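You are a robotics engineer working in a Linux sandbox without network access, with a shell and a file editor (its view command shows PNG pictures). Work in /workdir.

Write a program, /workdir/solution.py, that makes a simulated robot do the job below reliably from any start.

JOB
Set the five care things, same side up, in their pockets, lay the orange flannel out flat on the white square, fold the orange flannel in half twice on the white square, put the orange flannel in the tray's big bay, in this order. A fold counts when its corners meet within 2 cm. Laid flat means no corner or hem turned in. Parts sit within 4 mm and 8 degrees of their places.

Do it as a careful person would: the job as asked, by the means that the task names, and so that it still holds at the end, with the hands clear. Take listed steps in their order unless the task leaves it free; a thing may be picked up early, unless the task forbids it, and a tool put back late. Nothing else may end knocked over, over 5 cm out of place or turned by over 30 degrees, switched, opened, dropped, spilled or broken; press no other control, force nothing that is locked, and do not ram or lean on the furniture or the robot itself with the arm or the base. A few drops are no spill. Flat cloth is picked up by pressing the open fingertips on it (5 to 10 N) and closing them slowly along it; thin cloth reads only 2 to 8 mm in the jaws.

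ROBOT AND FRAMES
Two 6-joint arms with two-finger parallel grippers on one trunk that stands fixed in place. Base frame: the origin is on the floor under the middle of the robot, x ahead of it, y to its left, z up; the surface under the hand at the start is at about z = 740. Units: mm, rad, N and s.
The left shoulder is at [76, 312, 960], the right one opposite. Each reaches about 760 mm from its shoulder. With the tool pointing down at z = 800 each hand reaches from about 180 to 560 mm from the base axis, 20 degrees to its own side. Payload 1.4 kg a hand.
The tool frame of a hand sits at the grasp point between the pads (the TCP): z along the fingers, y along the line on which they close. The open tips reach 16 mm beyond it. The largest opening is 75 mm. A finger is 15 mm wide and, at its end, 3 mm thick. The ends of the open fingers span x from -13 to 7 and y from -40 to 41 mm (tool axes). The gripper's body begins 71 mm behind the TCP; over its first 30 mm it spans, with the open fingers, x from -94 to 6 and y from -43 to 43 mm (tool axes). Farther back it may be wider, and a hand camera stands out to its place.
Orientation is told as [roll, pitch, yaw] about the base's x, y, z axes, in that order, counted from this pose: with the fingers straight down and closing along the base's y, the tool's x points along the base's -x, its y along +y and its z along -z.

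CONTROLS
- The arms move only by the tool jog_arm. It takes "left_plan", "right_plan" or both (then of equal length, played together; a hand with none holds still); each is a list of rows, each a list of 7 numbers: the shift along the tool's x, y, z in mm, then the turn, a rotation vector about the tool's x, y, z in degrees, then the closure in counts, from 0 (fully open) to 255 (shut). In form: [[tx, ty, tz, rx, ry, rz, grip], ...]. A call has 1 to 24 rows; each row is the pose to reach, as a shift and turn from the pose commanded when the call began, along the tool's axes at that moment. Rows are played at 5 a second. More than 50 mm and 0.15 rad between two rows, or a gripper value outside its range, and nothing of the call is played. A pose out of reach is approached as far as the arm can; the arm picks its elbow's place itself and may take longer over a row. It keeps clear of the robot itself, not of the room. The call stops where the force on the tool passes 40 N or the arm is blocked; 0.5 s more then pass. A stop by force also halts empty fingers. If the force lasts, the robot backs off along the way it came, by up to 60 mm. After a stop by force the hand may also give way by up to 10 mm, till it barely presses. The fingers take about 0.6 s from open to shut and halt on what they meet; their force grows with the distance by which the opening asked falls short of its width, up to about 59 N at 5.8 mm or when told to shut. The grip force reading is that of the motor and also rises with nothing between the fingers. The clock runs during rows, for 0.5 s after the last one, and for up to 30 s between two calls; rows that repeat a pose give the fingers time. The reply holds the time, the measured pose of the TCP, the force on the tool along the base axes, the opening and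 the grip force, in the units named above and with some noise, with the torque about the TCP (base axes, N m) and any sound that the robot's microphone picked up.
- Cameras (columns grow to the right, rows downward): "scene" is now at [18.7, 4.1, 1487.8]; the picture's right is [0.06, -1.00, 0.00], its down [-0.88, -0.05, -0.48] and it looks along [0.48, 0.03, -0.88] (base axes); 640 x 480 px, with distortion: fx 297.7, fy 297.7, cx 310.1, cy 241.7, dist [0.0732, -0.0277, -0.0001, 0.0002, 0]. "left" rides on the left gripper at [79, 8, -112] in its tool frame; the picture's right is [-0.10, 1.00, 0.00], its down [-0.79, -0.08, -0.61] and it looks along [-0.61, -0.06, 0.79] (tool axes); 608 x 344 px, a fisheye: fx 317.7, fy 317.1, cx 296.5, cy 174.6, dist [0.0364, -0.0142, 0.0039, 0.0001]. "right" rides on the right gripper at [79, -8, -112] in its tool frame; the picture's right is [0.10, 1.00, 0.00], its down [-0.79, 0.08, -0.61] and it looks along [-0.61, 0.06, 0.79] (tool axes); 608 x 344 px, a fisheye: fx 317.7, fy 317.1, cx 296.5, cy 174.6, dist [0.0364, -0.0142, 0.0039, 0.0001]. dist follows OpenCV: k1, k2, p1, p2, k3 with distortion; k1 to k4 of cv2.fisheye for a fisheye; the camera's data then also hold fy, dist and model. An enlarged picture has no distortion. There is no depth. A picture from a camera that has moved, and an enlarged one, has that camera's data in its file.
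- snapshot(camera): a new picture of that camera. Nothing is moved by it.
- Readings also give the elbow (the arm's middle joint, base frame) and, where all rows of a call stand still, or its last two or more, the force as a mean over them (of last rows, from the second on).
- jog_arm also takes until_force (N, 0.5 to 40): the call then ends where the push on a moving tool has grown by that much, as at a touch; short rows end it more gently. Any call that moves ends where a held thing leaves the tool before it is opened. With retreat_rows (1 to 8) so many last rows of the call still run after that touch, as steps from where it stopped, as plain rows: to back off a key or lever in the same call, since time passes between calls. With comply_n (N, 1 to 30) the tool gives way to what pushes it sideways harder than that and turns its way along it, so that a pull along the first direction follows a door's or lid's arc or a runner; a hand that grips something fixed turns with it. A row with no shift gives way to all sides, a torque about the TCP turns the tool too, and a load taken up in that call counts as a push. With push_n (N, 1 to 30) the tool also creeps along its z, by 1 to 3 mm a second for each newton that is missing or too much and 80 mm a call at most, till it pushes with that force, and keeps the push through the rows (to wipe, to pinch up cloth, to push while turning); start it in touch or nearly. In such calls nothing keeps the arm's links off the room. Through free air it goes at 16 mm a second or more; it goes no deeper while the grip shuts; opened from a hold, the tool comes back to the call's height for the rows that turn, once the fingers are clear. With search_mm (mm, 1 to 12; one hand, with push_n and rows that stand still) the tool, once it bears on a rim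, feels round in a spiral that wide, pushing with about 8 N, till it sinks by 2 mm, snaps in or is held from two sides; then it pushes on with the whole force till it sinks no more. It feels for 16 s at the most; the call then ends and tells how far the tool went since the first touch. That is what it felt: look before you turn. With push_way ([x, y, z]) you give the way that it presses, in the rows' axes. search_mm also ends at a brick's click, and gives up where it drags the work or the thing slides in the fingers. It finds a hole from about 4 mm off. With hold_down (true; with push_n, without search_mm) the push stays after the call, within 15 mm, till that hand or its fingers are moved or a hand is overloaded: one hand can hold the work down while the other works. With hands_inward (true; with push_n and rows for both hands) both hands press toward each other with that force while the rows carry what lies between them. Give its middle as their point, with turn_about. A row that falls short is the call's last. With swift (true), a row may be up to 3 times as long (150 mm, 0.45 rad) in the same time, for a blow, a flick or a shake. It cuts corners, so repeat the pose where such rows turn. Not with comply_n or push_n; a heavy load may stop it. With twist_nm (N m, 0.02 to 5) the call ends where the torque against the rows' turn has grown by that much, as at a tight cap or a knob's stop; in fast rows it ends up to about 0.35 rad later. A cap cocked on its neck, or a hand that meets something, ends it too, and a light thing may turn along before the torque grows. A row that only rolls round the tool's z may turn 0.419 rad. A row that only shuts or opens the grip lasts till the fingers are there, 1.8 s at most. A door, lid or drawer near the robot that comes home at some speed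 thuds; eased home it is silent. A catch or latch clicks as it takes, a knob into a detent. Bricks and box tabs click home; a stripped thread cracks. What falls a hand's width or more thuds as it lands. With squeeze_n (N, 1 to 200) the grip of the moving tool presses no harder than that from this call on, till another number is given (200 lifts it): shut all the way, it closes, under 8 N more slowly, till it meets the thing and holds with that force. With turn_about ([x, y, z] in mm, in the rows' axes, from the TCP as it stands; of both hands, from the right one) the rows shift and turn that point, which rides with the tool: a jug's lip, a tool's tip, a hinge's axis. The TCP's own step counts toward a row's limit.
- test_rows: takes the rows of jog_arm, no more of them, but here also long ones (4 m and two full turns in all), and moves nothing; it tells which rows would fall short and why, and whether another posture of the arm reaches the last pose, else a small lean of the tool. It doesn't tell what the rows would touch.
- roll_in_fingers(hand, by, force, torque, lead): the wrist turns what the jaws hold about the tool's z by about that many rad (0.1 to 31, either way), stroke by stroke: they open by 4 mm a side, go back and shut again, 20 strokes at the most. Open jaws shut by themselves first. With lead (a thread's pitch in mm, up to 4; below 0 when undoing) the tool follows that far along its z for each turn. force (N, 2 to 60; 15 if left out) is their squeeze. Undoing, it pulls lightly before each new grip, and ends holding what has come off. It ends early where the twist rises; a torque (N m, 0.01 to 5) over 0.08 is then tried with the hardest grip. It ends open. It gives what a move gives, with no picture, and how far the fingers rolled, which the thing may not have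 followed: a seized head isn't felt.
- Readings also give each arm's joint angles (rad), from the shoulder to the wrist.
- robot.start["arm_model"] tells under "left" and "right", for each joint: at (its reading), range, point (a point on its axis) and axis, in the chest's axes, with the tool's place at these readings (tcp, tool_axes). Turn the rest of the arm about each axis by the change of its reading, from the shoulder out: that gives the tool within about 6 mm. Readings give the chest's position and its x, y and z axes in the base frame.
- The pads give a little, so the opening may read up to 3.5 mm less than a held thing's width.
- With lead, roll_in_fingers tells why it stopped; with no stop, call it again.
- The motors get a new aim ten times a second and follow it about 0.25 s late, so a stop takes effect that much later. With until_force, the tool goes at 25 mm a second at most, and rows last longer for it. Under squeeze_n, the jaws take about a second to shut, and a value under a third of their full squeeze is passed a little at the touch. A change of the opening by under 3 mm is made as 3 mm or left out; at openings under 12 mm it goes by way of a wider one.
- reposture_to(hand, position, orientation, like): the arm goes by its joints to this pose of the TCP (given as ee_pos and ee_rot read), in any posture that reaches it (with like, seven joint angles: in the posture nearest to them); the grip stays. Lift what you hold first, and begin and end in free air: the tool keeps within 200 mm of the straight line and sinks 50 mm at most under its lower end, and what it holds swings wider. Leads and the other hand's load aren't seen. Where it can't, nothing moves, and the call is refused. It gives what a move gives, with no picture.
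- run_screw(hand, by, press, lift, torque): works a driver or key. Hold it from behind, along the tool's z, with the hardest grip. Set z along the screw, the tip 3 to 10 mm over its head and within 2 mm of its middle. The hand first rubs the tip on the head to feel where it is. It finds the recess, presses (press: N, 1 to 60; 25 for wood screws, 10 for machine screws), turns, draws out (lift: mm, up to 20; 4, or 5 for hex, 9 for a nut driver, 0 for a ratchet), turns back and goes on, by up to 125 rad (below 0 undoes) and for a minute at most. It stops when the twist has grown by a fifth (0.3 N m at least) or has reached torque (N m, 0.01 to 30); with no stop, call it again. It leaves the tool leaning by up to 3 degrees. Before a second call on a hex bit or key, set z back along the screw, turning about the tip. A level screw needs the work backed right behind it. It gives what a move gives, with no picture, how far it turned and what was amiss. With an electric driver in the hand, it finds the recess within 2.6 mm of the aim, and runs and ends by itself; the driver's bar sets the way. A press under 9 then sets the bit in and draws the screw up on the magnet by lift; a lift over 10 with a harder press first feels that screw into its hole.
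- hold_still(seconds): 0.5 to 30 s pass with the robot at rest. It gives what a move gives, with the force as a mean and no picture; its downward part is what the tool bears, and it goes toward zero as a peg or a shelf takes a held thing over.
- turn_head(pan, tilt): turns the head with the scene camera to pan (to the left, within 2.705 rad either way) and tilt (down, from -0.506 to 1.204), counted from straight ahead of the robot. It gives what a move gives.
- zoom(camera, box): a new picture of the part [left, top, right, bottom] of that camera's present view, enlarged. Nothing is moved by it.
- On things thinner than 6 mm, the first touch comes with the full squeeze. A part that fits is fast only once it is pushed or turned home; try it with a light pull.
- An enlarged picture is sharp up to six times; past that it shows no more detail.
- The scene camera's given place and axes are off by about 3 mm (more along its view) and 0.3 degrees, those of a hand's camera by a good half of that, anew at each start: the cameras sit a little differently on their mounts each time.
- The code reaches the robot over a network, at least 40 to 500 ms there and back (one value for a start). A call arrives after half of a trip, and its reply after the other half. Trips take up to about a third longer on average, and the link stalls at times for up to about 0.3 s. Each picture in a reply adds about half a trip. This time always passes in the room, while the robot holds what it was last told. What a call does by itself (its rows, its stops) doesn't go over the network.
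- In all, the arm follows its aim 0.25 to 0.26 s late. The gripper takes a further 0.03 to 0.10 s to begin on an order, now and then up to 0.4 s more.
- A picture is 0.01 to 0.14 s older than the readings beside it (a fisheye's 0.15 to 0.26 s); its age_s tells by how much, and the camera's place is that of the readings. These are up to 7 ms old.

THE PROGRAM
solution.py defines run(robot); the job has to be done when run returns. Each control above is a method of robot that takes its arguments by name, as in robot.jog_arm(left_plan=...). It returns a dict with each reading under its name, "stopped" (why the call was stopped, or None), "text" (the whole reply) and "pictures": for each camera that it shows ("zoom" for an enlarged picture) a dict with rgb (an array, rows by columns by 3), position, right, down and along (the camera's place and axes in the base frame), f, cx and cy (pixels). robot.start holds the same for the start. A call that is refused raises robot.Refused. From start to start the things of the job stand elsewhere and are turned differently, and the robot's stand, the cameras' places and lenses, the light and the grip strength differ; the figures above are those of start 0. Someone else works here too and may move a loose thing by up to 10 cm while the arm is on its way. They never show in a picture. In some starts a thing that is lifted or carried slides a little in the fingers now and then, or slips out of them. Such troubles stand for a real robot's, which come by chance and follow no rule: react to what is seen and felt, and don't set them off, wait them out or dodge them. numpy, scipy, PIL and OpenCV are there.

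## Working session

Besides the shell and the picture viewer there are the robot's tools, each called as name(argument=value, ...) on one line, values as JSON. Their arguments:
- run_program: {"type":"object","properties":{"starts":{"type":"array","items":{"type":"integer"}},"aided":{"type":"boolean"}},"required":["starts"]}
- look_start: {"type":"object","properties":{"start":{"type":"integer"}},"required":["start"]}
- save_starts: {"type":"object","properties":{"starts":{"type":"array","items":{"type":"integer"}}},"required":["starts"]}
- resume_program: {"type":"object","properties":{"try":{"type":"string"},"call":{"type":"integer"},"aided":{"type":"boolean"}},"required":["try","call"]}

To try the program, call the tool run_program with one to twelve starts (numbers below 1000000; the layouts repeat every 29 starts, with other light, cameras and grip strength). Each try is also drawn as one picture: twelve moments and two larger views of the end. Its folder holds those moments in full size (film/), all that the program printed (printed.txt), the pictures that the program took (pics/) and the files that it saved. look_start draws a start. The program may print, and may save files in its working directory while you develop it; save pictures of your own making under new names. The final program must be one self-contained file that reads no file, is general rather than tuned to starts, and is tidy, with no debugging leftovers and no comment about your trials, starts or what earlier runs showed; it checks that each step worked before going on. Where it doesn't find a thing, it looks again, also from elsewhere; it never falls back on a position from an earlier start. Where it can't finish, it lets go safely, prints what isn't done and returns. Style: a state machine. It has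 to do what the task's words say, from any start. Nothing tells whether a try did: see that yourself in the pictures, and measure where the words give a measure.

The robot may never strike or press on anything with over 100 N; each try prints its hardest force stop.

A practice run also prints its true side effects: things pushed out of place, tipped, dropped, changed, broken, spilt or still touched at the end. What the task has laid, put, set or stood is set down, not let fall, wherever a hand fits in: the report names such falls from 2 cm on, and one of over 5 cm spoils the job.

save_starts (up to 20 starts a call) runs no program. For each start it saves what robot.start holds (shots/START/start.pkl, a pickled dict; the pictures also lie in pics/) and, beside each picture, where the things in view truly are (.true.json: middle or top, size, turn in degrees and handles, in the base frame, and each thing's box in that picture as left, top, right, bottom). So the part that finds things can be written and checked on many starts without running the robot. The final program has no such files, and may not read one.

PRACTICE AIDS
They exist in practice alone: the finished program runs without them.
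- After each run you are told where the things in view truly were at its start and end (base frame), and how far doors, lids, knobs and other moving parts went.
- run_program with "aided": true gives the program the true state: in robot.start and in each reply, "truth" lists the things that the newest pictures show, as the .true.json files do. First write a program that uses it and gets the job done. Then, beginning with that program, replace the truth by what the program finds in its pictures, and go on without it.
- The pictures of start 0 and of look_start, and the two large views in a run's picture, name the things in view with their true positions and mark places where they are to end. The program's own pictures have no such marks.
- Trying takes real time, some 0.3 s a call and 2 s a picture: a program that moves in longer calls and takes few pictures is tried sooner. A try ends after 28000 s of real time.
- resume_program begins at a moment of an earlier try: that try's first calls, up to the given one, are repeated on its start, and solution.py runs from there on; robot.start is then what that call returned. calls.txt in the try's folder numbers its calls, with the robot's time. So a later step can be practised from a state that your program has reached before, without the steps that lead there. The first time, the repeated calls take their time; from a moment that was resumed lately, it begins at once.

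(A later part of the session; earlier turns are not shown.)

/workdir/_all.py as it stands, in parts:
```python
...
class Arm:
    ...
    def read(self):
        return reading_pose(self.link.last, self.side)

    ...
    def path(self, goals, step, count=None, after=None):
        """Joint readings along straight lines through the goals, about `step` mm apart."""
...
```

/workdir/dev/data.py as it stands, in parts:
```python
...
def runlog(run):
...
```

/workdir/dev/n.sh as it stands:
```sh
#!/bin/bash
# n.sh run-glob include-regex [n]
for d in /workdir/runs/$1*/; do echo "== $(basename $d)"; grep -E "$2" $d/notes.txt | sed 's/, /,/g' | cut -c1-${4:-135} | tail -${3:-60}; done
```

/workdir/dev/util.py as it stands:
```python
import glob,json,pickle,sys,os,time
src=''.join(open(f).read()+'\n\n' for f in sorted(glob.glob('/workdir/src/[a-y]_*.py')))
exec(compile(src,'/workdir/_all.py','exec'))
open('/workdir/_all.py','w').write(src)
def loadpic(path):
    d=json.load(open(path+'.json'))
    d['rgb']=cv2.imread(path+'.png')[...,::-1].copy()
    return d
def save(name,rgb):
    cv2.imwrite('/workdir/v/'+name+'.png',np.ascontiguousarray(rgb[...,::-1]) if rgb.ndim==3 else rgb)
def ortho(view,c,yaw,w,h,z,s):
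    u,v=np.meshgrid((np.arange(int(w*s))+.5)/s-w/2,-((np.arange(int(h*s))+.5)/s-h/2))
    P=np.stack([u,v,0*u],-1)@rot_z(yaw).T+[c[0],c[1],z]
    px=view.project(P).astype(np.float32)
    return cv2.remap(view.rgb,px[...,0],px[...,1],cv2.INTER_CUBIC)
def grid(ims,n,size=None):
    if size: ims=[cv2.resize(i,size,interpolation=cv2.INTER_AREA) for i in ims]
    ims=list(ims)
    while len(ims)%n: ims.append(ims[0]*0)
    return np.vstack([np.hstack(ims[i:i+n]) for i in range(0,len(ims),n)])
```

```bash
cd /workdir && dev/n.sh 046_start15 'behind|shoved' 12 170;  dev/n.sh 046_start21 'behind|shoved' 20 170 | head -12; grep -nE '^\[(31[1-9]|3[2-9][0-9]|40[0-9]|41[0-3])\]' runs/046_start15/notes.txt | grep -vE 'settle|sight|STATE|look ' | sed 's/, /,/g' | cut -d: -f2- | cut -c1-190 | head -70
```

```text
== 046_start15
[495] behind [0.19,-0.79,0.32] None
[496] shoved [-209.61,-0.65,-3.05] stopped in row 4 (right hand): the force on the tool changed by as much as was asked; the commanded pose now lies on the row's line,as 
[506] behind [0.15,0.36,-0.09] None
[507] shoved [-210.13,0.11,-3.17] stopped in row 4 (right hand): the force on the tool changed by as much as was asked; the commanded pose now lies on the row's line,as f
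[517] behind [-0.13,-0.33,0.48] None
[518] shoved [-209.18,0.32,-1.81] stopped in row 4 (right hand): the force on the tool changed by as much as was asked; the commanded pose now lies on the row's line,as f
[528] behind [0.7,0.12,0.92] None
[529] shoved [-209.54,0.87,-2.7] stopped in row 4 (right hand): the force on the tool changed by as much as was asked; the commanded pose now lies on the row's line,as fa
[539] behind [0.46,-0.81,0.72] None
[540] shoved [-209.65,0.87,-3.17] stopped in row 3 (right hand): the force on the tool changed by as much as was asked; the commanded pose now lies on the row's line,as f
[550] behind [-0.06,-0.41,1.53] None
[551] shoved [-207.7,0.75,-1.43] stopped in row 4 (right hand): the force on the tool changed by as much as was asked; the commanded pose now lies on the row's line,as fa
== 046_start21
[375] behind [0.12,0.3,0.48] None
[376] shoved [-170.2,-29.45,-2.0] stopped in row 5 (right hand): the force on the tool changed by as much as was asked; the commanded pose now lies on the row's line,as f
[386] behind [-0.48,0.17,0.3] None
[387] shoved [-171.56,-29.68,-1.61] stopped in row 5 (right hand): the force on the tool changed by as much as was asked; the commanded pose now lies on the row's line,as
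[397] behind [-0.33,-0.16,0.19] None
[398] shoved [-171.11,-29.74,-1.42] stopped in row 5 (right hand): the force on the tool changed by as much as was asked; the commanded pose now lies on the row's line,as
[408] behind [-0.55,0.49,0.1] None
[409] shoved [-170.67,-29.49,-1.42] stopped in row 6 (right hand): the force on the tool changed by as much as was asked; the commanded pose now lies on the row's line,as
[419] behind [-0.39,-0.11,-0.59] None
[420] shoved [-170.02,-29.55,-1.12] stopped in row 6 (right hand): the force on the tool changed by as much as was asked; the commanded pose now lies on the row's line,as
[430] behind [-0.05,0.25,0.27] None
[311] LEG welt brush right 0.12 0 (133,-37.4) [310.97,93.07] [555.6,-297.46] 0.9
[314] spot welt brush [3.0,4.9,0.9] 0.0 1.0
[316] spot welt brush [3.4,4.5,1.0] 0.0 1.0
[317] at grasp [-1.47,-0.54,1.13] None
[318] closed 35.7 19.8 [5.74,0.0,33.7]
[318] carry 111.0 -100 [49.0,49.0,49.0,49.0,49.0,49.0,49.0,49.0,49.0,49.0,49.0,49.0,70.0,70.0,70.0,70.0,70.0,70.0,70.0,70.0,84.0,84.0,84.0,84.0,84.0,84.0,86.0,86.0,86.0,86.0,86.0,86.0,86.0,8
[322] load 0.75 [3.1,0.76,-7.04] [0.08,0.21,-0.04]
[327] load 0.67 [4.42,-0.3,-5.11] [-1.54,0.18,0.14]
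[327] aim [0.48,-1.8,17.03] [0.25,-0.35,0.2] tray [-0.5,1.8,17.0] TRUE [ 0.  -3.6 22. ]
[332] load 0.65 [3.98,-0.46,-5.65] [-1.39,0.15,0.31]
[332] aim [-1.22,0.95,19.19] [-0.03,-0.28,-0.05] tray [1.2,-1.0,19.2] TRUE [ 2.  -5.6 24. ]
[333] lowered [0.83,-0.15,0.42] None [0.1,1.31,3.22]
[338] tray [422.78,-259.41] -0.25 0.77
[338] pocket crepe eraser 1.36 0.92 1.0
[338] pocket wax tin 2.03 0.0 1.0
[338] pocket wax tin 0.72 0.0 1.0
[338] pocket welt brush 8.01 4.83 0.84
[338] caught [(np.float64(13.7),0.97),(np.float64(9.0),0.53),(np.float64(5.5),1.0),(np.float64(6.7),1.0),(np.float64(5.0),1.0)]
[338] LEG welt brush right 0.0 0 (133,-37.4) [552.0,-300.82] [555.62,-297.39] 1.49
[341] spot welt brush [4.1,-6.0,-0.2] 0.05 1.0
[343] spot welt brush [4.1,-5.6,-0.4] 0.05 0.99
[344] at grasp [-0.73,-0.13,-0.74] None
[345] closed 35.4 21.5 [5.52,0.0,36.48]
[345] carry 9.22 0 [80.0,80.0,80.0]
[348] load 0.77 [-2.74,-0.05,4.22] [-0.05,0.02,0.09]
[352] load 0.77 [-3.34,0.31,4.25] [1.56,0.01,-0.2]
[352] aim [1.23,3.34,20.2] [-0.21,-0.1,0.36] tray [1.2,3.3,20.2] TRUE [ 1.   6.4 15. ]
[357] load 0.76 [-2.71,0.29,4.87] [0.22,0.02,0.09]
[357] aim [1.88,-0.9,17.49] [-0.2,-0.22,-0.14] tray [1.9,-0.9,17.5] TRUE [ 2.   2.4 12. ]
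[359] load 0.76 [-2.95,0.22,4.57] [0.28,0.05,0.05]
[359] aim [0.91,-0.21,18.66] [0.16,0.18,-0.02] tray [0.9,-0.2,18.7] TRUE [ 1.   2.4 13. ]
[360] lowered [-0.55,0.79,5.02] stopped in row 7 (right hand): the force on the tool changed by as much as was asked; the commanded pose now lies on the row's line,as far along as the tool g
[362] load 0.78 [-5.73,0.12,7.38] [1.78,0.05,-0.48]
[367] load 0.72 [-5.84,0.55,7.7] [2.45,0.12,-0.63]
[367] aim [0.93,4.12,21.78] [0.34,0.08,0.29] tray [0.9,4.2,21.8] TRUE [ 0.   9.4 12. ]
[370] load 0.73 [-6.81,0.62,8.81] [3.79,0.01,-0.29]
[370] aim [0.52,0.13,19.01] [-0.07,-0.05,0.21] tray [0.5,0.2,19.0] TRUE [0.  6.4 9. ]
[371] lowered [0.3,-0.88,16.56] stopped in row 4 (right hand): the force on the tool changed by as much as was asked; the commanded pose now lies on the row's line,as far along as the tool g
[373] load 0.74 [-6.63,0.42,5.16] [6.62,0.08,-0.22]
[376] load 0.76 [-3.41,0.52,5.97] [0.17,0.12,-0.03]
[376] aim [0.2,-0.92,18.22] [-0.16,0.02,-0.14] tray [0.2,-0.9,18.2] TRUE [ 0.   2.4 11. ]
[377] lowered [-0.5,-0.35,6.67] stopped in row 7 (right hand): the force on the tool changed by as much as was asked; the commanded pose now lies on the row's line,as far along as the tool g
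[379] load 0.76 [-5.06,0.55,9.19] [-0.63,0.09,0.06]
[382] load 0.7 [-7.16,0.41,8.02] [3.4,0.11,-0.38]
[382] aim [0.99,2.72,22.76] [0.52,-0.14,-0.02] tray [1.0,2.8,22.8] TRUE [ 0.   7.4 11. ]
[385] load 0.71 [-9.01,0.32,10.34] [7.08,0.05,-0.4]
[385] aim [0.25,4.48,17.63] [7.21,0.09,-0.29] tray [0.3,4.5,17.6] TRUE [0.  8.4 6. ]
[388] load 0.7 [-10.19,0.38,7.99] [7.79,-0.1,0.01]
[388] aim [0.63,3.42,20.18] [7.58,0.12,-0.14] tray [0.6,3.4,20.2] TRUE [0.  5.4 7. ]
[393] load 0.94 [-11.72,0.46,8.38] [9.63,-0.13,-0.19]
[393] aim [-0.37,3.38,20.98] [9.25,0.09,-0.36] tray [-0.4,3.4,21.0] TRUE [-1.   4.4  6. ]
[394] lowered [-0.26,-2.37,23.73] stopped in row 3 (right hand): the force on the tool changed by as much as was asked; the commanded pose now lies on the row's line,as far along as the tool
[396] load 0.98 [-9.02,0.5,5.6] [7.45,0.03,0.24]
[400] load 0.98 [-10.78,0.34,7.19] [10.23,-0.13,-0.06]
[400] aim [-0.42,7.35,20.18] [9.75,0.15,0.05] tray [-0.4,7.2,20.3] TRUE [-1.   4.4  6. ]
[400] TROUBLE the right hand does not reach [ 555. -294.  801.]
[401] carry 9.22 0 [99.0,99.0,99.0]
[404] load 0.96 [-5.57,0.2,5.5] [3.9,0.1,-0.29]
[410] adrift [1.51,-2.86,3.17] [-0.15,0.55,1.11]
[411] renewed [-1.79,0.54,-0.83] [0.25,0.64,0.59] 883.3
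[413] tray [422.84,-259.62] -0.27 0.73
[413] pocket crepe eraser 1.32 0.93 1.0
[413] pocket wax tin 2.02 0.0 1.0
[413] pocket wax tin 0.72 0.0 1.0
[413] pocket welt brush 2.88 5.0 0.77
[413] LEG cream jar left 0.0 0 None [395.81,448.39] [310.0,60.0] 1.01
```

```bash
cd /workdir && cat > dev/l5.py <<'E'
import re,glob,sys,numpy as np
rows={}
for d in sorted(glob.glob('/workdir/runs/'+sys.argv[1]+'*/')):
    kind=None;first=False
    for l in open(d+'notes.txt'):
        m=re.match(r'\[\d+\] LEG (\w+ \w+) (\w+) (\S+)',l)
        if m: kind=m.group(1); tilt=m.group(3); first=True
        m=re.match(r'\[\d+\] load (\S+) (\[.*?\])',l)
        if m: match=float(m.group(1)); ld=np.array(eval(m.group(2)))
        m=re.match(r'\[\d+\] aim (\[.*?\]) .* tray (\[.*?\]) TRUE \[(.*?)\]',l)
        if m and first:
            est=np.array(eval(m.group(2))); t=np.array([float(x) for x in m.group(3).split()])
            rows.setdefault(kind,[]).append((d.split('_')[-1][5:-1],tilt,match,round(float(ld@[-0.51,0,0.86]),1),(t-est).round(1).tolist())); first=False
for k,v in rows.items():
    print(k)
    for r in v: print('  ',*r)
E
python3 dev/l5.py 046; grep -h shoved runs/046*/notes.txt | sed -E 's/stopped in row.*\] *\[/STOP [/; s/stopped in row[^[]*\[/STOP [/' | cut -c1-100 | awk 'NR<=8 || NR%4==0'
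```

```text
crepe eraser
   10 0.46 1.0 5.6 [2.2, -2.2, -0.2]
   13 0.46 1.0 4.0 [0.8, 0.2, 0.1]
   15 0.54 1.0 3.2 [-1.3, 0.6, 1.4]
   16 0.12 0.72 -1.5 [0.9, 1.4, 1.8]
   16 0.12 0.72 -1.9 [0.7, 0.5, 1.6]
   16 0.36 0.95 3.5 [-0.2, 1.4, -0.5]
   16 0.36 1.0 2.0 [-0.5, -0.1, 1.3]
   21 0.54 1.0 4.6 [-1.0, -0.6, 0.6]
   23 0.0 0.77 3.4 [-0.7, 0.7, 0.9]
wax tin
   10 0.12 0.93 1.6 [0.4, -0.3, -1.3]
   10 0.24 0.94 -0.6 [0.1, -1.1, -0.8]
   13 0.54 0.26 0.0 [-0.1, 2.3, 2.2]
   13 0.0 1.0 1.1 [-0.3, -0.2, -1.5]
   15 0.24 0.66 -3.3 [-2.6, 1.3, 0.7]
   15 0.24 0.86 1.2 [0.1, 0.9, -1.0]
   15 0.36 0.49 0.0 [-1.3, -0.9, -0.5]
   16 0.0 0.99 -0.9 [0.7, 0.2, 1.0]
   16 0.0 1.0 0.4 [0.2, -0.3, -0.4]
   21 0.24 1.0 1.5 [1.7, 0.0, -1.8]
   21 0.24 0.95 -2.5 [-1.9, -0.2, 0.9]
   23 0.36 0.49 1.6 [-0.7, 3.7, -2.8]
   23 0.0 1.0 -0.2 [0.6, 0.9, 0.0]
welt brush
   10 0.0 0.92 -2.7 [-1.1, 0.3, 1.5]
   13 0.46 0.88 -0.6 [-0.5, -0.1, -0.4]
   15 0.12 0.67 -6.6 [0.5, -5.4, 5.0]
   15 0.0 0.77 5.4 [-0.2, 3.1, -5.2]
   16 0.0 0.93 -3.0 [-0.6, 1.7, 0.7]
   21 0.0 0.71 -2.4 [0.3, -3.8, 2.8]
   21 0.0 0.78 3.4 [-0.2, 0.4, -3.1]
   23 0.24 0.94 -4.8 [0.2, 3.9, 2.4]
cream jar
   10 0.12 0.96 -1.3 [-1.7, -1.4, 2.1]
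   13 0.0 0.99 -3.0 [1.9, -0.9, 3.8]
   15 0.0 0.91 -2.1 [-1.8, -0.5, 2.7]
   16 0.0 0.99 -0.1 [0.6, -0.3, 1.6]
   21 0.0 0.98 -0.9 [0.2, -0.3, 1.9]
   23 0.0 1.0 -1.1 [1.3, 0.8, 2.6]
[205] shoved [15.44, 0.73, -1.69] None [4.71, -1.25, 2.03]
[215] shoved [11.76, 0.05, -1.26] None [4.05, -0.56, -1.11]
[322] shoved [-12.39, 0.31, 6.21] None [-6.3, 0.08, 1.23]
[61] shoved [10.52, -0.95, -2.65] None [3.81, -0.26, 1.38]
[266] shoved [16.62, -0.24, 0.05] None [4.5, 0.05, 0.08]
[276] shoved [19.03, 1.07, -1.03] None [5.01, -0.62, 1.04]
[286] shoved [13.52, 0.22, -2.21] None [3.72, -0.6, -0.06]
[462] shoved [-209.58, -0.15, -2.52] STOP [0.6, -0.1, -0.5]
[507] shoved [-210.13, 0.11, -3.17] STOP [1.0, -0.1, -1.0]
[551] shoved [-207.7, 0.75, -1.43] STOP [2.0, 0.1, -0.9]
[342] shoved [-170.27, -30.06, -3.11] STOP [1.8, 0.7, -0.2]
[387] shoved [-171.56, -29.68, -1.61] STOP [2.1, 0.9, -0.7]
[431] shoved [-170.72, -29.55, -1.36] STOP [2.0, 0.7, -1.3]
[475] shoved [-170.99, -29.74, -1.8] STOP [2.1, 0.3, -0.7]
```

```bash
cd /workdir && grep -E '^\[(12[5-9]|1[3-9][0-9]|20[0-9])\]' runs/046_start15/notes.txt | grep -vE 'settle|STATE|look |pocket|tray \[[0-9]{3}' | sed 's/, /,/g; s/stopped in row[^[]*/STOP /' | cut -c1-130 | head -64; dev/n.sh 046_start16 'LEG|DRAG|TROUBLE|CANNOT' 60 120;  dev/n.sh 046_start10 'TROUBLE|CANNOT' 60 120
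```

```text
[125] LEG wax tin right 0.24 0 (66,-69) [344.11,61.98] [565.52,-328.63] 0.56
[128] spot wax tin [1.0,4.9,1.3] 0.0 0.6
[131] spot wax tin [0.7,5.8,1.5] 0.0 0.62
[132] at grasp [-0.4,-0.2,-0.2] None
[133] closed 52.4 20.6 [7.34,0.0,28.55]
[133] carry 54.89 -50 [44.0,44.0,44.0,44.0,44.0,44.0,44.0,44.0,45.0,66.0,66.0,66.0,66.0,66.0,66.0,66.0,66.0,66.0,66.0,66.0,66.0,66
[137] load 0.63 [-0.91,-0.34,-4.81] [-0.93,-4.65,0.17]
[137] sight right [0.29,-0.82,0.98] [0.49,-0.09,-0.2] 0.98 239
[142] load 0.66 [1.54,-0.83,-2.91] [-1.02,-0.17,0.21]
[142] sight right [0.13,-0.07,0.98] [0.63,-0.05,-0.09] 0.98 226
[142] aim [-0.09,0.76,20.79] [0.06,0.19,-0.0] tray [0.6,0.7,20.8] TRUE [-2.   2.  21.5]
[143] lowered [1.95,2.83,5.15] STOP [0.26,-0.32,9.47]
[145] load 0.31 [-2.35,-0.0,-2.27] [0.18,2.92,-0.0]
[145] sight right [-0.36,-1.12,-1.5] [0.52,0.15,-0.1] 0.96 213
[150] load 0.22 [-3.94,0.44,2.92] [-0.2,-0.51,0.03]
[150] sight right [0.32,-0.19,-0.03] [0.57,-0.05,-0.04] 0.99 224
[150] aim [-0.85,0.37,20.39] [0.28,0.12,-0.0] tray [-0.2,1.1,20.4] TRUE [-2.   2.  18.5]
[151] lowered [-0.25,-0.93,8.61] STOP [0.2,-0.2,4.4]
[153] load 0.2 [-0.87,-0.89,2.97] [0.09,2.72,0.01]
[153] sight right [0.25,-0.17,0.22] [0.5,-0.07,-0.09] 1.0 233
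[156] load 0.34 [-2.22,0.06,-2.28] [0.11,3.3,0.03]
[156] sight right [0.16,-0.25,0.46] [0.42,-0.07,-0.05] 0.98 220
[156] aim [-0.51,-0.03,19.86] [0.04,-0.14,0.0] tray [-0.3,0.5,19.9] TRUE [ 1.   2.  14.5]
[157] lowered [-0.74,-0.22,11.92] STOP [1.7,0.0,2.3]
[159] load 0.42 [-1.25,0.24,-2.08] [0.06,3.79,0.05]
[159] sight right [-0.23,0.16,-0.98] [0.37,0.03,0.02] 0.97 219
[164] load 0.42 [-1.94,0.16,-2.55] [0.05,2.47,0.05]
[164] sight right [0.08,-0.08,-0.5] [0.39,-0.0,-0.02] 0.97 229
[164] aim [-0.45,-0.78,17.73] [0.01,0.39,-0.0] tray [-0.9,0.0,17.7] TRUE [ 0.   2.  12.5]
[165] lowered [0.64,0.91,10.87] STOP [-4.7,0.9,-0.4]
[167] load 0.48 [-0.89,0.39,-1.8] [0.02,2.98,0.05]
[167] sight right [-0.02,-0.36,-0.36] [0.16,0.03,-0.08] 1.0 245
[171] load 0.42 [0.27,0.13,-3.99] [0.1,-1.5,-0.04]
[171] sight right [-0.04,-0.42,0.23] [0.35,-0.08,-0.06] 0.98 247
[171] aim [-0.55,-0.02,20.51] [-0.02,0.13,0.0] tray [-0.3,0.6,20.5] TRUE [ 2.   2.  10.5]
[172] lowered [-0.37,0.13,14.06] STOP [0.7,-0.2,3.9]
[174] carry 55.84 0 [57.0,57.0,57.0,55.0,55.0,55.0,55.0,55.0,55.0,55.0,55.0,55.0,38.0,48.0,48.0,48.0,48.0,48.0,48.0,33.0,33.0]
[177] load 0.97 [4.78,0.02,3.52] [-8.6,6.42,0.08]
[183] adrift [-5.87,0.71,-3.08] [-0.14,-0.31,-1.16]
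[184] renewed [-0.57,-0.39,-0.08] [-0.49,-0.43,-0.47] 401.4
[187] LEG wax tin right 0.24 0 (66,-69) [346.92,59.78] [565.59,-328.63] 0.56
[190] spot wax tin [-0.0,5.4,1.1] 0.0 0.49
[190] TROUBLE the wax tin is not where it was
[196] LEG wax tin right 0.24 0 (66,-69) [346.92,59.78] [565.59,-328.63] 1.28
[199] spot wax tin [1.7,3.1,0.7] 0.0 0.63
[201] spot wax tin [2.9,3.1,1.2] 0.0 0.51
[202] at grasp [1.56,-1.39,-0.06] None
[203] closed 52.4 20.3 [8.35,0.0,28.95]
[203] carry 57.91 -50 [44.0,44.0,44.0,44.0,44.0,44.0,44.0,44.0,44.0,66.0,66.0,66.0,66.0,66.0,66.0,66.0,66.0,66.0,66.0,66.0,66.0,66
[205] TROUBLE the wax tin is not in the jaws
[209] adrift [-1.27,-0.59,-1.38] [0.03,0.47,-0.63]
== 046_start16
[37] LEG crepe eraser right 0.12 1 (133,69.4) [497.39,-502.31] [336.69,-367.8] 0.46
[91] TROUBLE the crepe eraser does not go into its pocket
[104] LEG crepe eraser right 0.12 1 (133,69.4) [499.55,-499.62] [336.76,-367.84] 0.46
[160] TROUBLE the crepe eraser does not go into its pocket
[173] LEG crepe eraser right 0.12 1 (133,69.4) [499.85,-500.02] [336.75,-367.85] 0.47
[178] TROUBLE the crepe eraser is not where it was
[184] LEG crepe eraser right 0.36 0 (133,69.4) [568.99,-465.17] [336.72,-367.86] 0.99
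[236] TROUBLE the crepe eraser does not go into its pocket
[249] LEG crepe eraser right 0.36 0 (133,69.4) [565.84,-465.24] [336.79,-367.95] 0.97
[282] LEG wax tin left 0.7 0 None [685.47,304.08] [370.0,0.0] 1.89
[304] LEG wax tin right 0.0 0 (66,69) [377.56,-1.89] [403.91,-368.53] 0.05
[327] DRAG wax tin True right [778.32,-207.8,774.91] [0.82,0.11,-0.56] [-128.79,40.48,-0.0] [662.31,-162.6]
[337] LEG wax tin right 0.7 0 None [668.89,-166.34] [430.0,-90.0] 1.83
[359] LEG wax tin right 0.0 0 (66,-69) [438.33,-88.22] [405.8,-230.46] 0.05
[380] LEG welt brush left 0.46 0 None [598.54,478.19] [340.0,60.0] 2.92
[401] LEG welt brush right 0.0 0 (133,-37.4) [341.14,60.33] [338.37,-261.08] 0.4
[426] LEG cream jar left 0.0 0 None [472.37,387.64] [310.0,60.0] 1.0
[447] LEG cream jar right 0.0 0 (66,0) [310.51,63.73] [404.85,-299.52] 0.0
== 046_start10
```

```bash
cd /workdir && grep -E '^\[([4-9][0-9]|19[0-9]|2[0-3][0-9])\]' runs/046_start16/notes.txt | grep -E 'aim|lowered|closed|spot' | sed 's/, /,/g; s/stopped in row[^[]*/STOP /' | cut -c1-130 | head -36; cat src/d_shapes.py | sed -n 1,119p; cat dev/show.py
```

```text
[40] spot crepe eraser [-1.2,-4.3,0.8] 0.0 1.0
[42] spot crepe eraser [-1.5,-4.2,0.7] 0.0 1.0
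[44] closed 47.9 20.7 [5.96,0.0,28.05]
[52] aim [-2.12,-1.18,21.75] [-0.38,-0.15,0.31] tray [-2.1,-1.5,21.7] TRUE [-1.2 -0.1 23.5]
[54] aim [0.66,-0.55,19.4] [0.2,0.48,-0.02] tray [0.6,-0.8,19.4] TRUE [ 0.8 -0.1 20.5]
[55] lowered [1.14,-1.25,10.31] STOP [1.3,0.2,-2.1]
[61] aim [0.67,-0.15,20.95] [-0.16,0.12,-0.14] tray [0.6,-0.3,21.0] TRUE [ 0.8  0.9 21.5]
[62] lowered [0.2,0.08,9.28] STOP [-0.2,-0.4,-0.9]
[68] aim [0.11,-2.18,21.86] [0.1,0.21,0.04] tray [0.1,-2.4,21.8] TRUE [-1.2 -2.1 20.5]
[70] aim [0.05,0.32,19.5] [0.04,0.35,-0.19] tray [-0.0,0.1,19.5] TRUE [-1.2  0.9 18.5]
[71] lowered [0.36,0.26,5.98] STOP [0.1,0.8,4.9]
[78] aim [-1.06,-1.5,21.37] [0.11,0.1,0.13] tray [-1.0,-1.6,21.4] TRUE [-5.2 -1.2 16.5]
[82] aim [-0.43,-0.11,19.45] [-0.29,0.24,0.12] tray [-0.5,-0.2,19.4] TRUE [-5.2 -0.2 15.5]
[83] lowered [-0.79,-0.72,18.47] STOP [0.6,0.3,4.7]
[89] aim [0.71,-0.46,20.97] [0.15,-0.06,-0.13] tray [0.7,-0.6,21.0] TRUE [-1.2 -0.1 20.5]
[90] lowered [0.46,-0.84,6.43] STOP [0.4,0.7,4.2]
[190] spot crepe eraser [1.3,0.9,0.6] 0.0 1.0
[192] closed 32.4 20.0 [10.71,0.0,27.16]
[200] aim [-0.1,-1.58,19.95] [-0.11,-0.06,-0.04] tray [-0.0,1.5,20.0] TRUE [-0.2  2.9 19.5]
[201] lowered [-1.42,0.31,11.83] STOP [0.7,0.4,-0.2]
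[207] aim [0.7,-2.97,20.91] [0.25,-0.05,-0.09] tray [-0.8,2.8,20.9] TRUE [-1.2  2.9 20.5]
[209] aim [1.06,0.43,20.47] [0.18,0.07,0.2] tray [-1.1,-0.5,20.5] TRUE [-1.2 -0.1 20.5]
[210] lowered [-0.95,0.39,6.36] STOP [-0.6,0.6,5.9]
[215] aim [0.43,-2.37,20.59] [-0.04,0.17,-0.01] tray [-0.5,2.3,20.6] TRUE [-1.3  6.9 17.5]
[217] aim [0.42,-1.33,19.42] [-0.08,0.31,-0.05] tray [-0.5,1.3,19.4] TRUE [-1.3  4.9 15.5]
[218] lowered [-1.07,-1.18,16.91] STOP [1.6,-0.5,2.4]
[223] aim [0.94,-0.22,19.46] [0.06,0.07,0.21] tray [-1.0,0.2,19.5] TRUE [-1.2  0.9 19.5]
[224] lowered [-0.99,1.27,6.39] STOP [1.1,-0.9,4.5]
[230] aim [0.95,-3.1,19.73] [0.1,0.04,-0.3] tray [-1.0,3.0,19.7] TRUE [-2.3  6.9 16.5]
[234] aim [0.66,0.06,19.33] [0.02,0.08,0.07] tray [-0.7,-0.1,19.3] TRUE [-1.3  3.9 15.5]
[235] lowered [-0.37,0.26,16.46] STOP [0.3,0.0,2.1]
def flat_pose(x, y, yaw, z=TABLE):
    return pose(rot_z(yaw), [x, y, z])


def yaw_of(T):
    return math.atan2(T[1, 0], T[0, 0])


def block(length, width, bottom, top, corner, bevel):
    """Points on a block with round corners and rounded upper and lower edges."""
    rise, turn = np.meshgrid(np.linspace(-1, 1, 10) * math.pi / 2, (np.arange(40) + 0.5) * math.pi / 20)
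    out = np.stack([np.cos(turn), np.sin(turn)], -1)
    inset = corner - bevel * (1 - np.cos(rise))
    plan = np.sign(out) * [length / 2 - corner, width / 2 - corner] + out * inset[..., None]
    height = np.where(rise > 0, top - bevel, bottom + bevel) + bevel * np.sin(rise)
    return np.dstack([plan, height]).reshape(-1, 3)


def plan_distance(points, size, corner):
    """How far points lie outside a centred rectangle with round corners (negative inside)."""
    d = np.abs(points[..., :2]) - np.asarray(size[:2]) / 2 + corner
    return np.linalg.norm(np.maximum(d, 0), axis=-1) + np.minimum(d.max(-1), 0) - corner


class Kind:
    """A kind of care thing. Its frame stands in the middle of its underside.

    tint: the range of colours of its top against the table's (see `tints`); grip: the height to hold it at;
    pockets: the places of its pockets in the tray; parts: the convex parts whose outlines show;
    marks: edges on its top, each with the least slope of a view that shows them."""

    def __init__(self, name, size, corner, tint, grip, pockets, parts=(), marks=()):
        self.name, self.size, self.corner, self.tint, self.grip = name, np.array(size, float), corner, tint, grip
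        self.pockets, self.parts, self.marks = pockets, parts, marks
        self.round = 2 * corner >= max(size[:2])
        self.height, self.upright, self.lying = self.size[2], self, []
        self.hull = block(size[0], size[1], 0, size[2], corner, 0)[[0, 9] + np.arange(0, 400, 20)[:, None]].reshape(-1, 3)

    def edges(self, thing, camera, above=-1.0):
        eye = apply(inverse(thing), camera[:3, 3])
        edges = sum((mark for mark, slope in self.marks if eye[2] - self.height > slope * np.linalg.norm(eye[:2])), Edges())
        for cloud, kind, darker, low, high in self.parts:
            outline = silhouette(cloud, eye, kind)
            outline = outline[(outline.points[:, 2] >= max(low, above)) & (outline.points[:, 2] <= high)]
            edges += outline.flipped() if darker else outline
        return edges


class Lying(Kind):
    """A kind of thing that has fallen on its side, with its top toward +y; its own axis `across` is along x."""

    def __init__(self, upright, across, tint, grip):
        size = (upright.size[across], upright.height, upright.size[1 - across])
        super().__init__(upright.name, size, 2, tint, grip, [])
        R = rot([-math.pi / 2, 0, 0]) @ rot_z(across * math.pi / 2)
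        self.upright, self.across, self.own = upright, across, pose(R, [0, -size[1] / 2, size[2] / 2])
        upright.lying.append(self)

    def edges(self, thing, camera, above=-1.0):
        return self.upright.edges(thing @ self.own, camera).moved(self.own)


TIN = Kind("wax tin", (54, 54, 26), 27, [(0.4, -0.26, -0.55), (1.05, -0.73, -1.5)], 21, [(66, 69), (66, -69)],
           marks=[(circle_edges(0, 0, 26, 24.7, WARM), 0.1),
                  (circle_edges(0, 0, 26, 22.8, BRIGHT) + circle_edges(0, 0, 26, 21.5, BRIGHT).flipped(), 0.9)])
JAR = Kind("cream jar", (43, 43, 48), 21.5, [(0.21, -0.19, -0.85), (0.21, -0.2, -1.35)], 37, [(66, 0)],
           [(block(43, 43, 38, 48, 21.5, 0), BRIGHT, True, 0, 50), (block(42.6, 42.6, 0, 38, 21.3, 0), ANY, False, -1, 33)])
ERASER = Kind("crepe eraser", (34, 50, 28), 4, [(0.36, -0.59, 0.45), (0.37, -0.6, 0.15)], 22, [(133, 69.4)],
              [(block(34, 50, 0, 28, 4, 4), GOLD, False, -1, 30)])
BRUSH = Kind("welt brush", (36, 112, 37), 12, [(0.45, -0.56, 0.2), (0.46, -0.56, -0.1)], 28, [(133, -37.4)],
             [(block(36, 112, 17, 37, 12, 5), GOLD, False, 0, 40)])
KINDS = (ERASER, TIN, BRUSH, JAR)
Lying(JAR, 0, [(0.3, -0.33, 0.5), (0.3, -0.33, 0.0)], 21.5)
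Lying(ERASER, 1, ERASER.tint, 20)
Lying(ERASER, 0, ERASER.tint, 30)

TRAY_SIZE, TRAY_TOP, POCKET_FLOOR, BAY_FLOOR = (332.0, 220.0), 22.0, 9.5, 5.0
TRAY_TINT = [(0.57, -0.49, -0.4), (0.58, -0.5, -0.7)]
TRAY_BALANCE = np.array([40.0, 0.0, 0.0])
BAY_CENTRE, BAY_SIZE = np.array([-66.0, 0.0, 0.0]), (184.0, 204.0)
TRAY_RIMS = (circle_edges(66, 69, TRAY_TOP, 28.2, BRIGHT) + circle_edges(66, -69, TRAY_TOP, 28.2, BRIGHT)
             + circle_edges(66, 0, TRAY_TOP, 22.8, BRIGHT) + box_edges(133, 69.4, TRAY_TOP, 37, 53, BRIGHT)
             + box_edges(133, -37.4, TRAY_TOP, 39, 115, BRIGHT)
             + box_edges(BAY_CENTRE[0], 0, TRAY_TOP, *BAY_SIZE, BRIGHT)).flipped()
SQUARE_OUTER, SQUARE_INNER = 330.0, 316.0
TAPE = (box_edges(0, 0, 0, SQUARE_OUTER, SQUARE_OUTER, BRIGHT, step=4)
        + box_edges(0, 0, 0, SQUARE_INNER, SQUARE_INNER, BRIGHT, step=4).flipped())

# One finger (y counted from its pad) and the palm, in the tool's frame.
FINGER = np.array([[6.5, 0, 16], [6.5, 3, 16], [-2, 0, 16], [-2, 3, 16], [-14, 0, 0], [-14, 5, 0],
                   [6.5, 0, -68], [6.5, 28, -68], [-62, 0, -68], [-62, 28, -68]], float)
PALM = np.array([[x, y, z] for x in (-94, 13) for y in (-66, 0, 66) for z in (-66, -100)], float)


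def tray_edges(tray, camera):
    eye = apply(inverse(tray), camera[:3, 3])
    outline = box_edges(0, 0, TRAY_TOP, *TRAY_SIZE, WARM, trim=9)
    outline.points[((eye - outline.points) * outline.out).sum(1) > 0, 2] = 0
    return TRAY_RIMS + outline


def cover(mask, view, points, grow=0, T=None):
    """Mark in the mask what the hull of these points hides."""
    T = view.T if T is None else T
    if (((points - T[:3, 3]) @ T[:3, 2]) < 5).any():
        return mask
    hull = cv2.convexHull(np.clip(view.project(points, T), -5000, 5000).round().astype(np.int32))
    cv2.fillConvexPoly(mask, hull, 255)
    if grow:
        cv2.polylines(mask, [hull], True, 255, 2 * grow)
    return mask


def gripper_mask(view, opening):
    """What the hand's own fingers and palm hide in its camera's picture."""
    mask = np.zeros(view.rgb.shape[:2], np.uint8)
    for s in (-1, 1):
        cover(mask, view, (FINGER + [0, opening / 2, 0]) * [1, s, 1], 5, view.mount)
    return cover(mask, view, PALM, 6, view.mount)
import sys,glob,cv2,numpy as np
run=sys.argv[1]
if run=='last': run=sorted(glob.glob('/workdir/runs/*/'))[-1]
else: run=glob.glob(f'/workdir/runs/{run}*/')[0]
pat=sys.argv[2]; sl=eval('np.s_['+(sys.argv[3] if len(sys.argv)>3 else ':')+']'); n=int(sys.argv[4]) if len(sys.argv)>4 else 2
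fs=sorted([f for p in pat.split(',') for f in glob.glob(run+f'pics/*{p}.png')],key=lambda f:int(f.split('/')[-1].split('_')[0]))[sl]
W=min(640,1320//n); ims=[]
H=max(int(cv2.imread(f).shape[0]*W/cv2.imread(f).shape[1]) for f in fs)
for f in fs:
    im=cv2.imread(f); k=min(W/im.shape[1],H/im.shape[0]); im=cv2.resize(im,None,fx=k,fy=k,interpolation=cv2.INTER_AREA)[:H,:W]
    im=np.clip(255*(im/255.)**0.8,0,255).astype(np.uint8)
    o=np.zeros((H,W,3),np.uint8); o[:im.shape[0],:im.shape[1]]=im
    cv2.putText(o,f.split('/')[-1][:-4],(4,16),0,.5,(0,255,255),1); ims.append(o)
while len(ims)%n: ims.append(ims[0]*0)
cv2.imwrite('/workdir/v/o.png',np.vstack([np.hstack(ims[i:i+n]) for i in range(0,len(ims),n)]))
```

```bash
cd /workdir && cat > dev/l6.py <<'E'
exec(open('/workdir/dev/data.py').read())
st,P=runlog('046_start15')
R=[p for p in P if p['cam']=='right']
print([(os.path.basename(p['file'])) for p in R][8:24])
E
python3 dev/l6.py; ls runs/046_start15/pics | sed -n 38,52p | tr '\n' ' '; cat src/c_edges.py | sed -n 60,174p
```

```text
['060_right.png', '075_right.png', '087_right.png', '089_right.png', '097_right.png', '102_right.png', '108_right.png', '111_right.png', '117_right.png', '119_right.png', '155_right.png', '159_right.png', '165_right.png', '171_right.png', '174_right.png', '180_right.png']
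027_left.png 032_right.json 032_right.png 034_right.json 034_right.png 037_right.json 037_right.png 039_right.json 039_right.png 042_right.json 042_right.png 044_right.json 044_right.png 050_right.json 050_right.png     ring = cloud[cv2.convexHull(flat.astype(np.float32), returnPoints=False)[:, 0]]
    ring = np.vstack([ring, ring[:1]])
    run = np.concatenate([[0], np.cumsum(np.linalg.norm(np.diff(ring, axis=0), axis=1))])

    def at(s):
        return np.stack([np.interp(s % run[-1], run, ring[:, k]) for k in range(3)], 1)

    s = np.arange(0, run[-1], step)
    points, tangents = at(s), at(s + 1) - at(s - 1)
    tangents /= np.linalg.norm(tangents, axis=1, keepdims=True)
    out = np.cross(tangents, points - eye)
    out *= (np.sign((out * (points - cloud.mean(0))).sum(1)) / np.linalg.norm(out, axis=1))[:, None]
    return Edges(points, tangents, out, kind)


def features(view):
    """A picture's warmth (red against blue), brightness and goldenness."""
    if not hasattr(view, "layers"):
        rgb = cv2.GaussianBlur(view.rgb.astype(np.float32), (0, 0), 0.6) + 6.0
        warm = (rgb[..., 0] - rgb[..., 2]) / (rgb[..., 0] + rgb[..., 2])
        view.layers = np.dstack([warm, rgb.mean(2), rgb @ np.float32([1, 1, -1.5]) / 300])
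    return view.layers


def sample(image, pixels, border=cv2.BORDER_REPLICATE):
    flat = np.ascontiguousarray(pixels, np.float32).reshape(-1, 2)
    spare = -len(flat) % 1000
    flat = np.vstack([flat, np.zeros((spare, 2), np.float32)]).reshape(-1, 1000, 2)
    values = cv2.remap(image, flat, None, cv2.INTER_LINEAR, borderMode=border)
    values = values.reshape(-1, *image.shape[2:])
    return values[:len(values) - spare].reshape(*pixels.shape[:-1], *image.shape[2:])


def match_edges(view, edges, reach, hidden=None, T=None):
    """Where each sample's edge lies in the picture, within about `reach` pixels:
    the samples in sight, their target pixels, their normals and their weights (0 to 1)."""
    px = view.project(edges.points, T)
    along = view.project(edges.points + 0.5 * edges.tangents, T) - px
    along /= np.maximum(np.linalg.norm(along, axis=1, keepdims=True), 1e-9)
    normal = along[:, ::-1] * [1, -1]
    side = ((view.project(edges.points + 0.5 * edges.out, T) - px) * normal).sum(1)
    normal *= np.where(side < 0, -1, 1)[:, None]
    keep = view.inside(px, 4)
    if hidden is not None and keep.any():
        keep &= sample(hidden, px) == 0
    if not keep.any():
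        return edges[keep], px[keep], normal[keep], np.zeros(0)
    edges, px, along, normal = edges[keep], px[keep], along[keep], normal[keep]
    step = max(0.5, reach / 8)
    offsets = np.arange(-24, 25) * step if reach > 2 else np.arange(-14, 15) * step
    line = px[:, None] + normal[:, None] * offsets[None, :, None]
    profile = sum(sample(features(view), line + along[:, None] * t) for t in (-1.6, 0, 1.6)) / 3
    fall = -ndimage.gaussian_filter1d(profile, 1.3, axis=1, order=1, mode="nearest") * 4
    fall[..., 1] /= ndimage.uniform_filter1d(profile[..., 1], 25, axis=1, mode="nearest")
    fall = np.dstack([fall, np.hypot(fall[..., 0], fall[..., 1] / 1.5)])
    strength = np.maximum(fall[np.arange(len(edges)), :, edges.kind] / 0.10, 0)
    left, middle, right = strength[:, :-2], strength[:, 1:-1], strength[:, 2:]
    peak = (middle > left) & (middle >= right)
    if hidden is not None:
        peak &= sample(hidden, line[:, 1:-1]) == 0
    peak &= view.inside(line[:, 1:-1], 2)
    where = offsets[1:-1] + step * 0.5 * (left - right) / np.minimum(left - 2 * middle + right, -1e-6) * peak
    vote = peak * middle ** 2 / (1 + middle ** 2) * np.exp(-0.5 * (where / reach) ** 2)
    best = (vote * (1 + np.minimum(middle, 4))).argmax(1)
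    rows = np.arange(len(best))
    return edges, px + normal * where[rows, best][:, None], normal, vote[rows, best]


def fit_edges(views, place, x, prior, reaches, noise=1.0):
    """Fit the numbers x so that edges lie on their pictures.

    views: (view, function of the thing's pose and the camera's pose giving its edges, mask or None).
    place(x, i): the thing's pose and the camera's pose for view i.
    prior(x): residuals that hold x near what was expected.
    Gives x, its information matrix, the share of samples matched and their number."""
    x = np.array(x, float)
    info, share, count = np.zeros((len(x), len(x))), 0.0, 0
    for reach in reaches:
        found = []
        for i, (view, model, hidden) in enumerate(views):
            thing, camera = place(x, i)
            edges, target, normal, weight = match_edges(view, model(thing, camera).moved(thing), reach, hidden, camera)
            found.append((apply(inverse(thing), edges.points), target, normal, weight))

        def misfit(y):
            parts = []
            for i, (points, target, normal, _) in enumerate(found):
                thing, camera = place(y, i)
                parts.append(((views[i][0].project(apply(thing, points), camera) - target) * normal).sum(1))
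            return np.concatenate(parts)

        weight = np.concatenate([f[3] for f in found])
        count = len(weight)
        if count == 0:
            return x, info, 0.0, 0
        r, p = misfit(x), prior(x)
        steps = np.eye(len(x)) * 1e-4
        J = np.stack([(misfit(x + s) - r) / 1e-4 for s in steps], 1)
        P = np.stack([(prior(x + s) - p) / 1e-4 for s in steps], 1)
        scale = max(0.5 * reach, 0.5)
        change = np.zeros(len(x))
        for _ in range(4):
            w = weight / (1 + ((r + J @ change) / scale) ** 2) / max(noise, scale) ** 2
            info = J.T @ (J * w[:, None])
            change = -np.linalg.solve(info + P.T @ P + 1e-9 * np.eye(len(x)), J.T @ (w * r) + P.T @ p)
        x = x + change
        share = float(np.mean((np.abs(r + J @ change) < max(1.2, reach)) & (weight > 0.2)))
    return x, info, share, count


def nudged(T, x, about=None):
    """The pose T shifted by x[:3] and turned by x[3:] about a point (its own origin if none)."""
    about = T[:3, 3] if about is None else about
    R = rot(x[3:6])
    return pose(R @ T[:3, :3], about + R @ (T[:3, 3] - about) + x[:3])
```

```bash
cd /workdir && ls runs/046_start15/pics/*right.png | sed -n 21,27p | xargs -n1 basename | tr '\n' ' '; python3 dev/show.py 046_start15 right 19:23 2
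```

```text
159_right.png 165_right.png 171_right.png 174_right.png 180_right.png 183_right.png 187_right.png 
```

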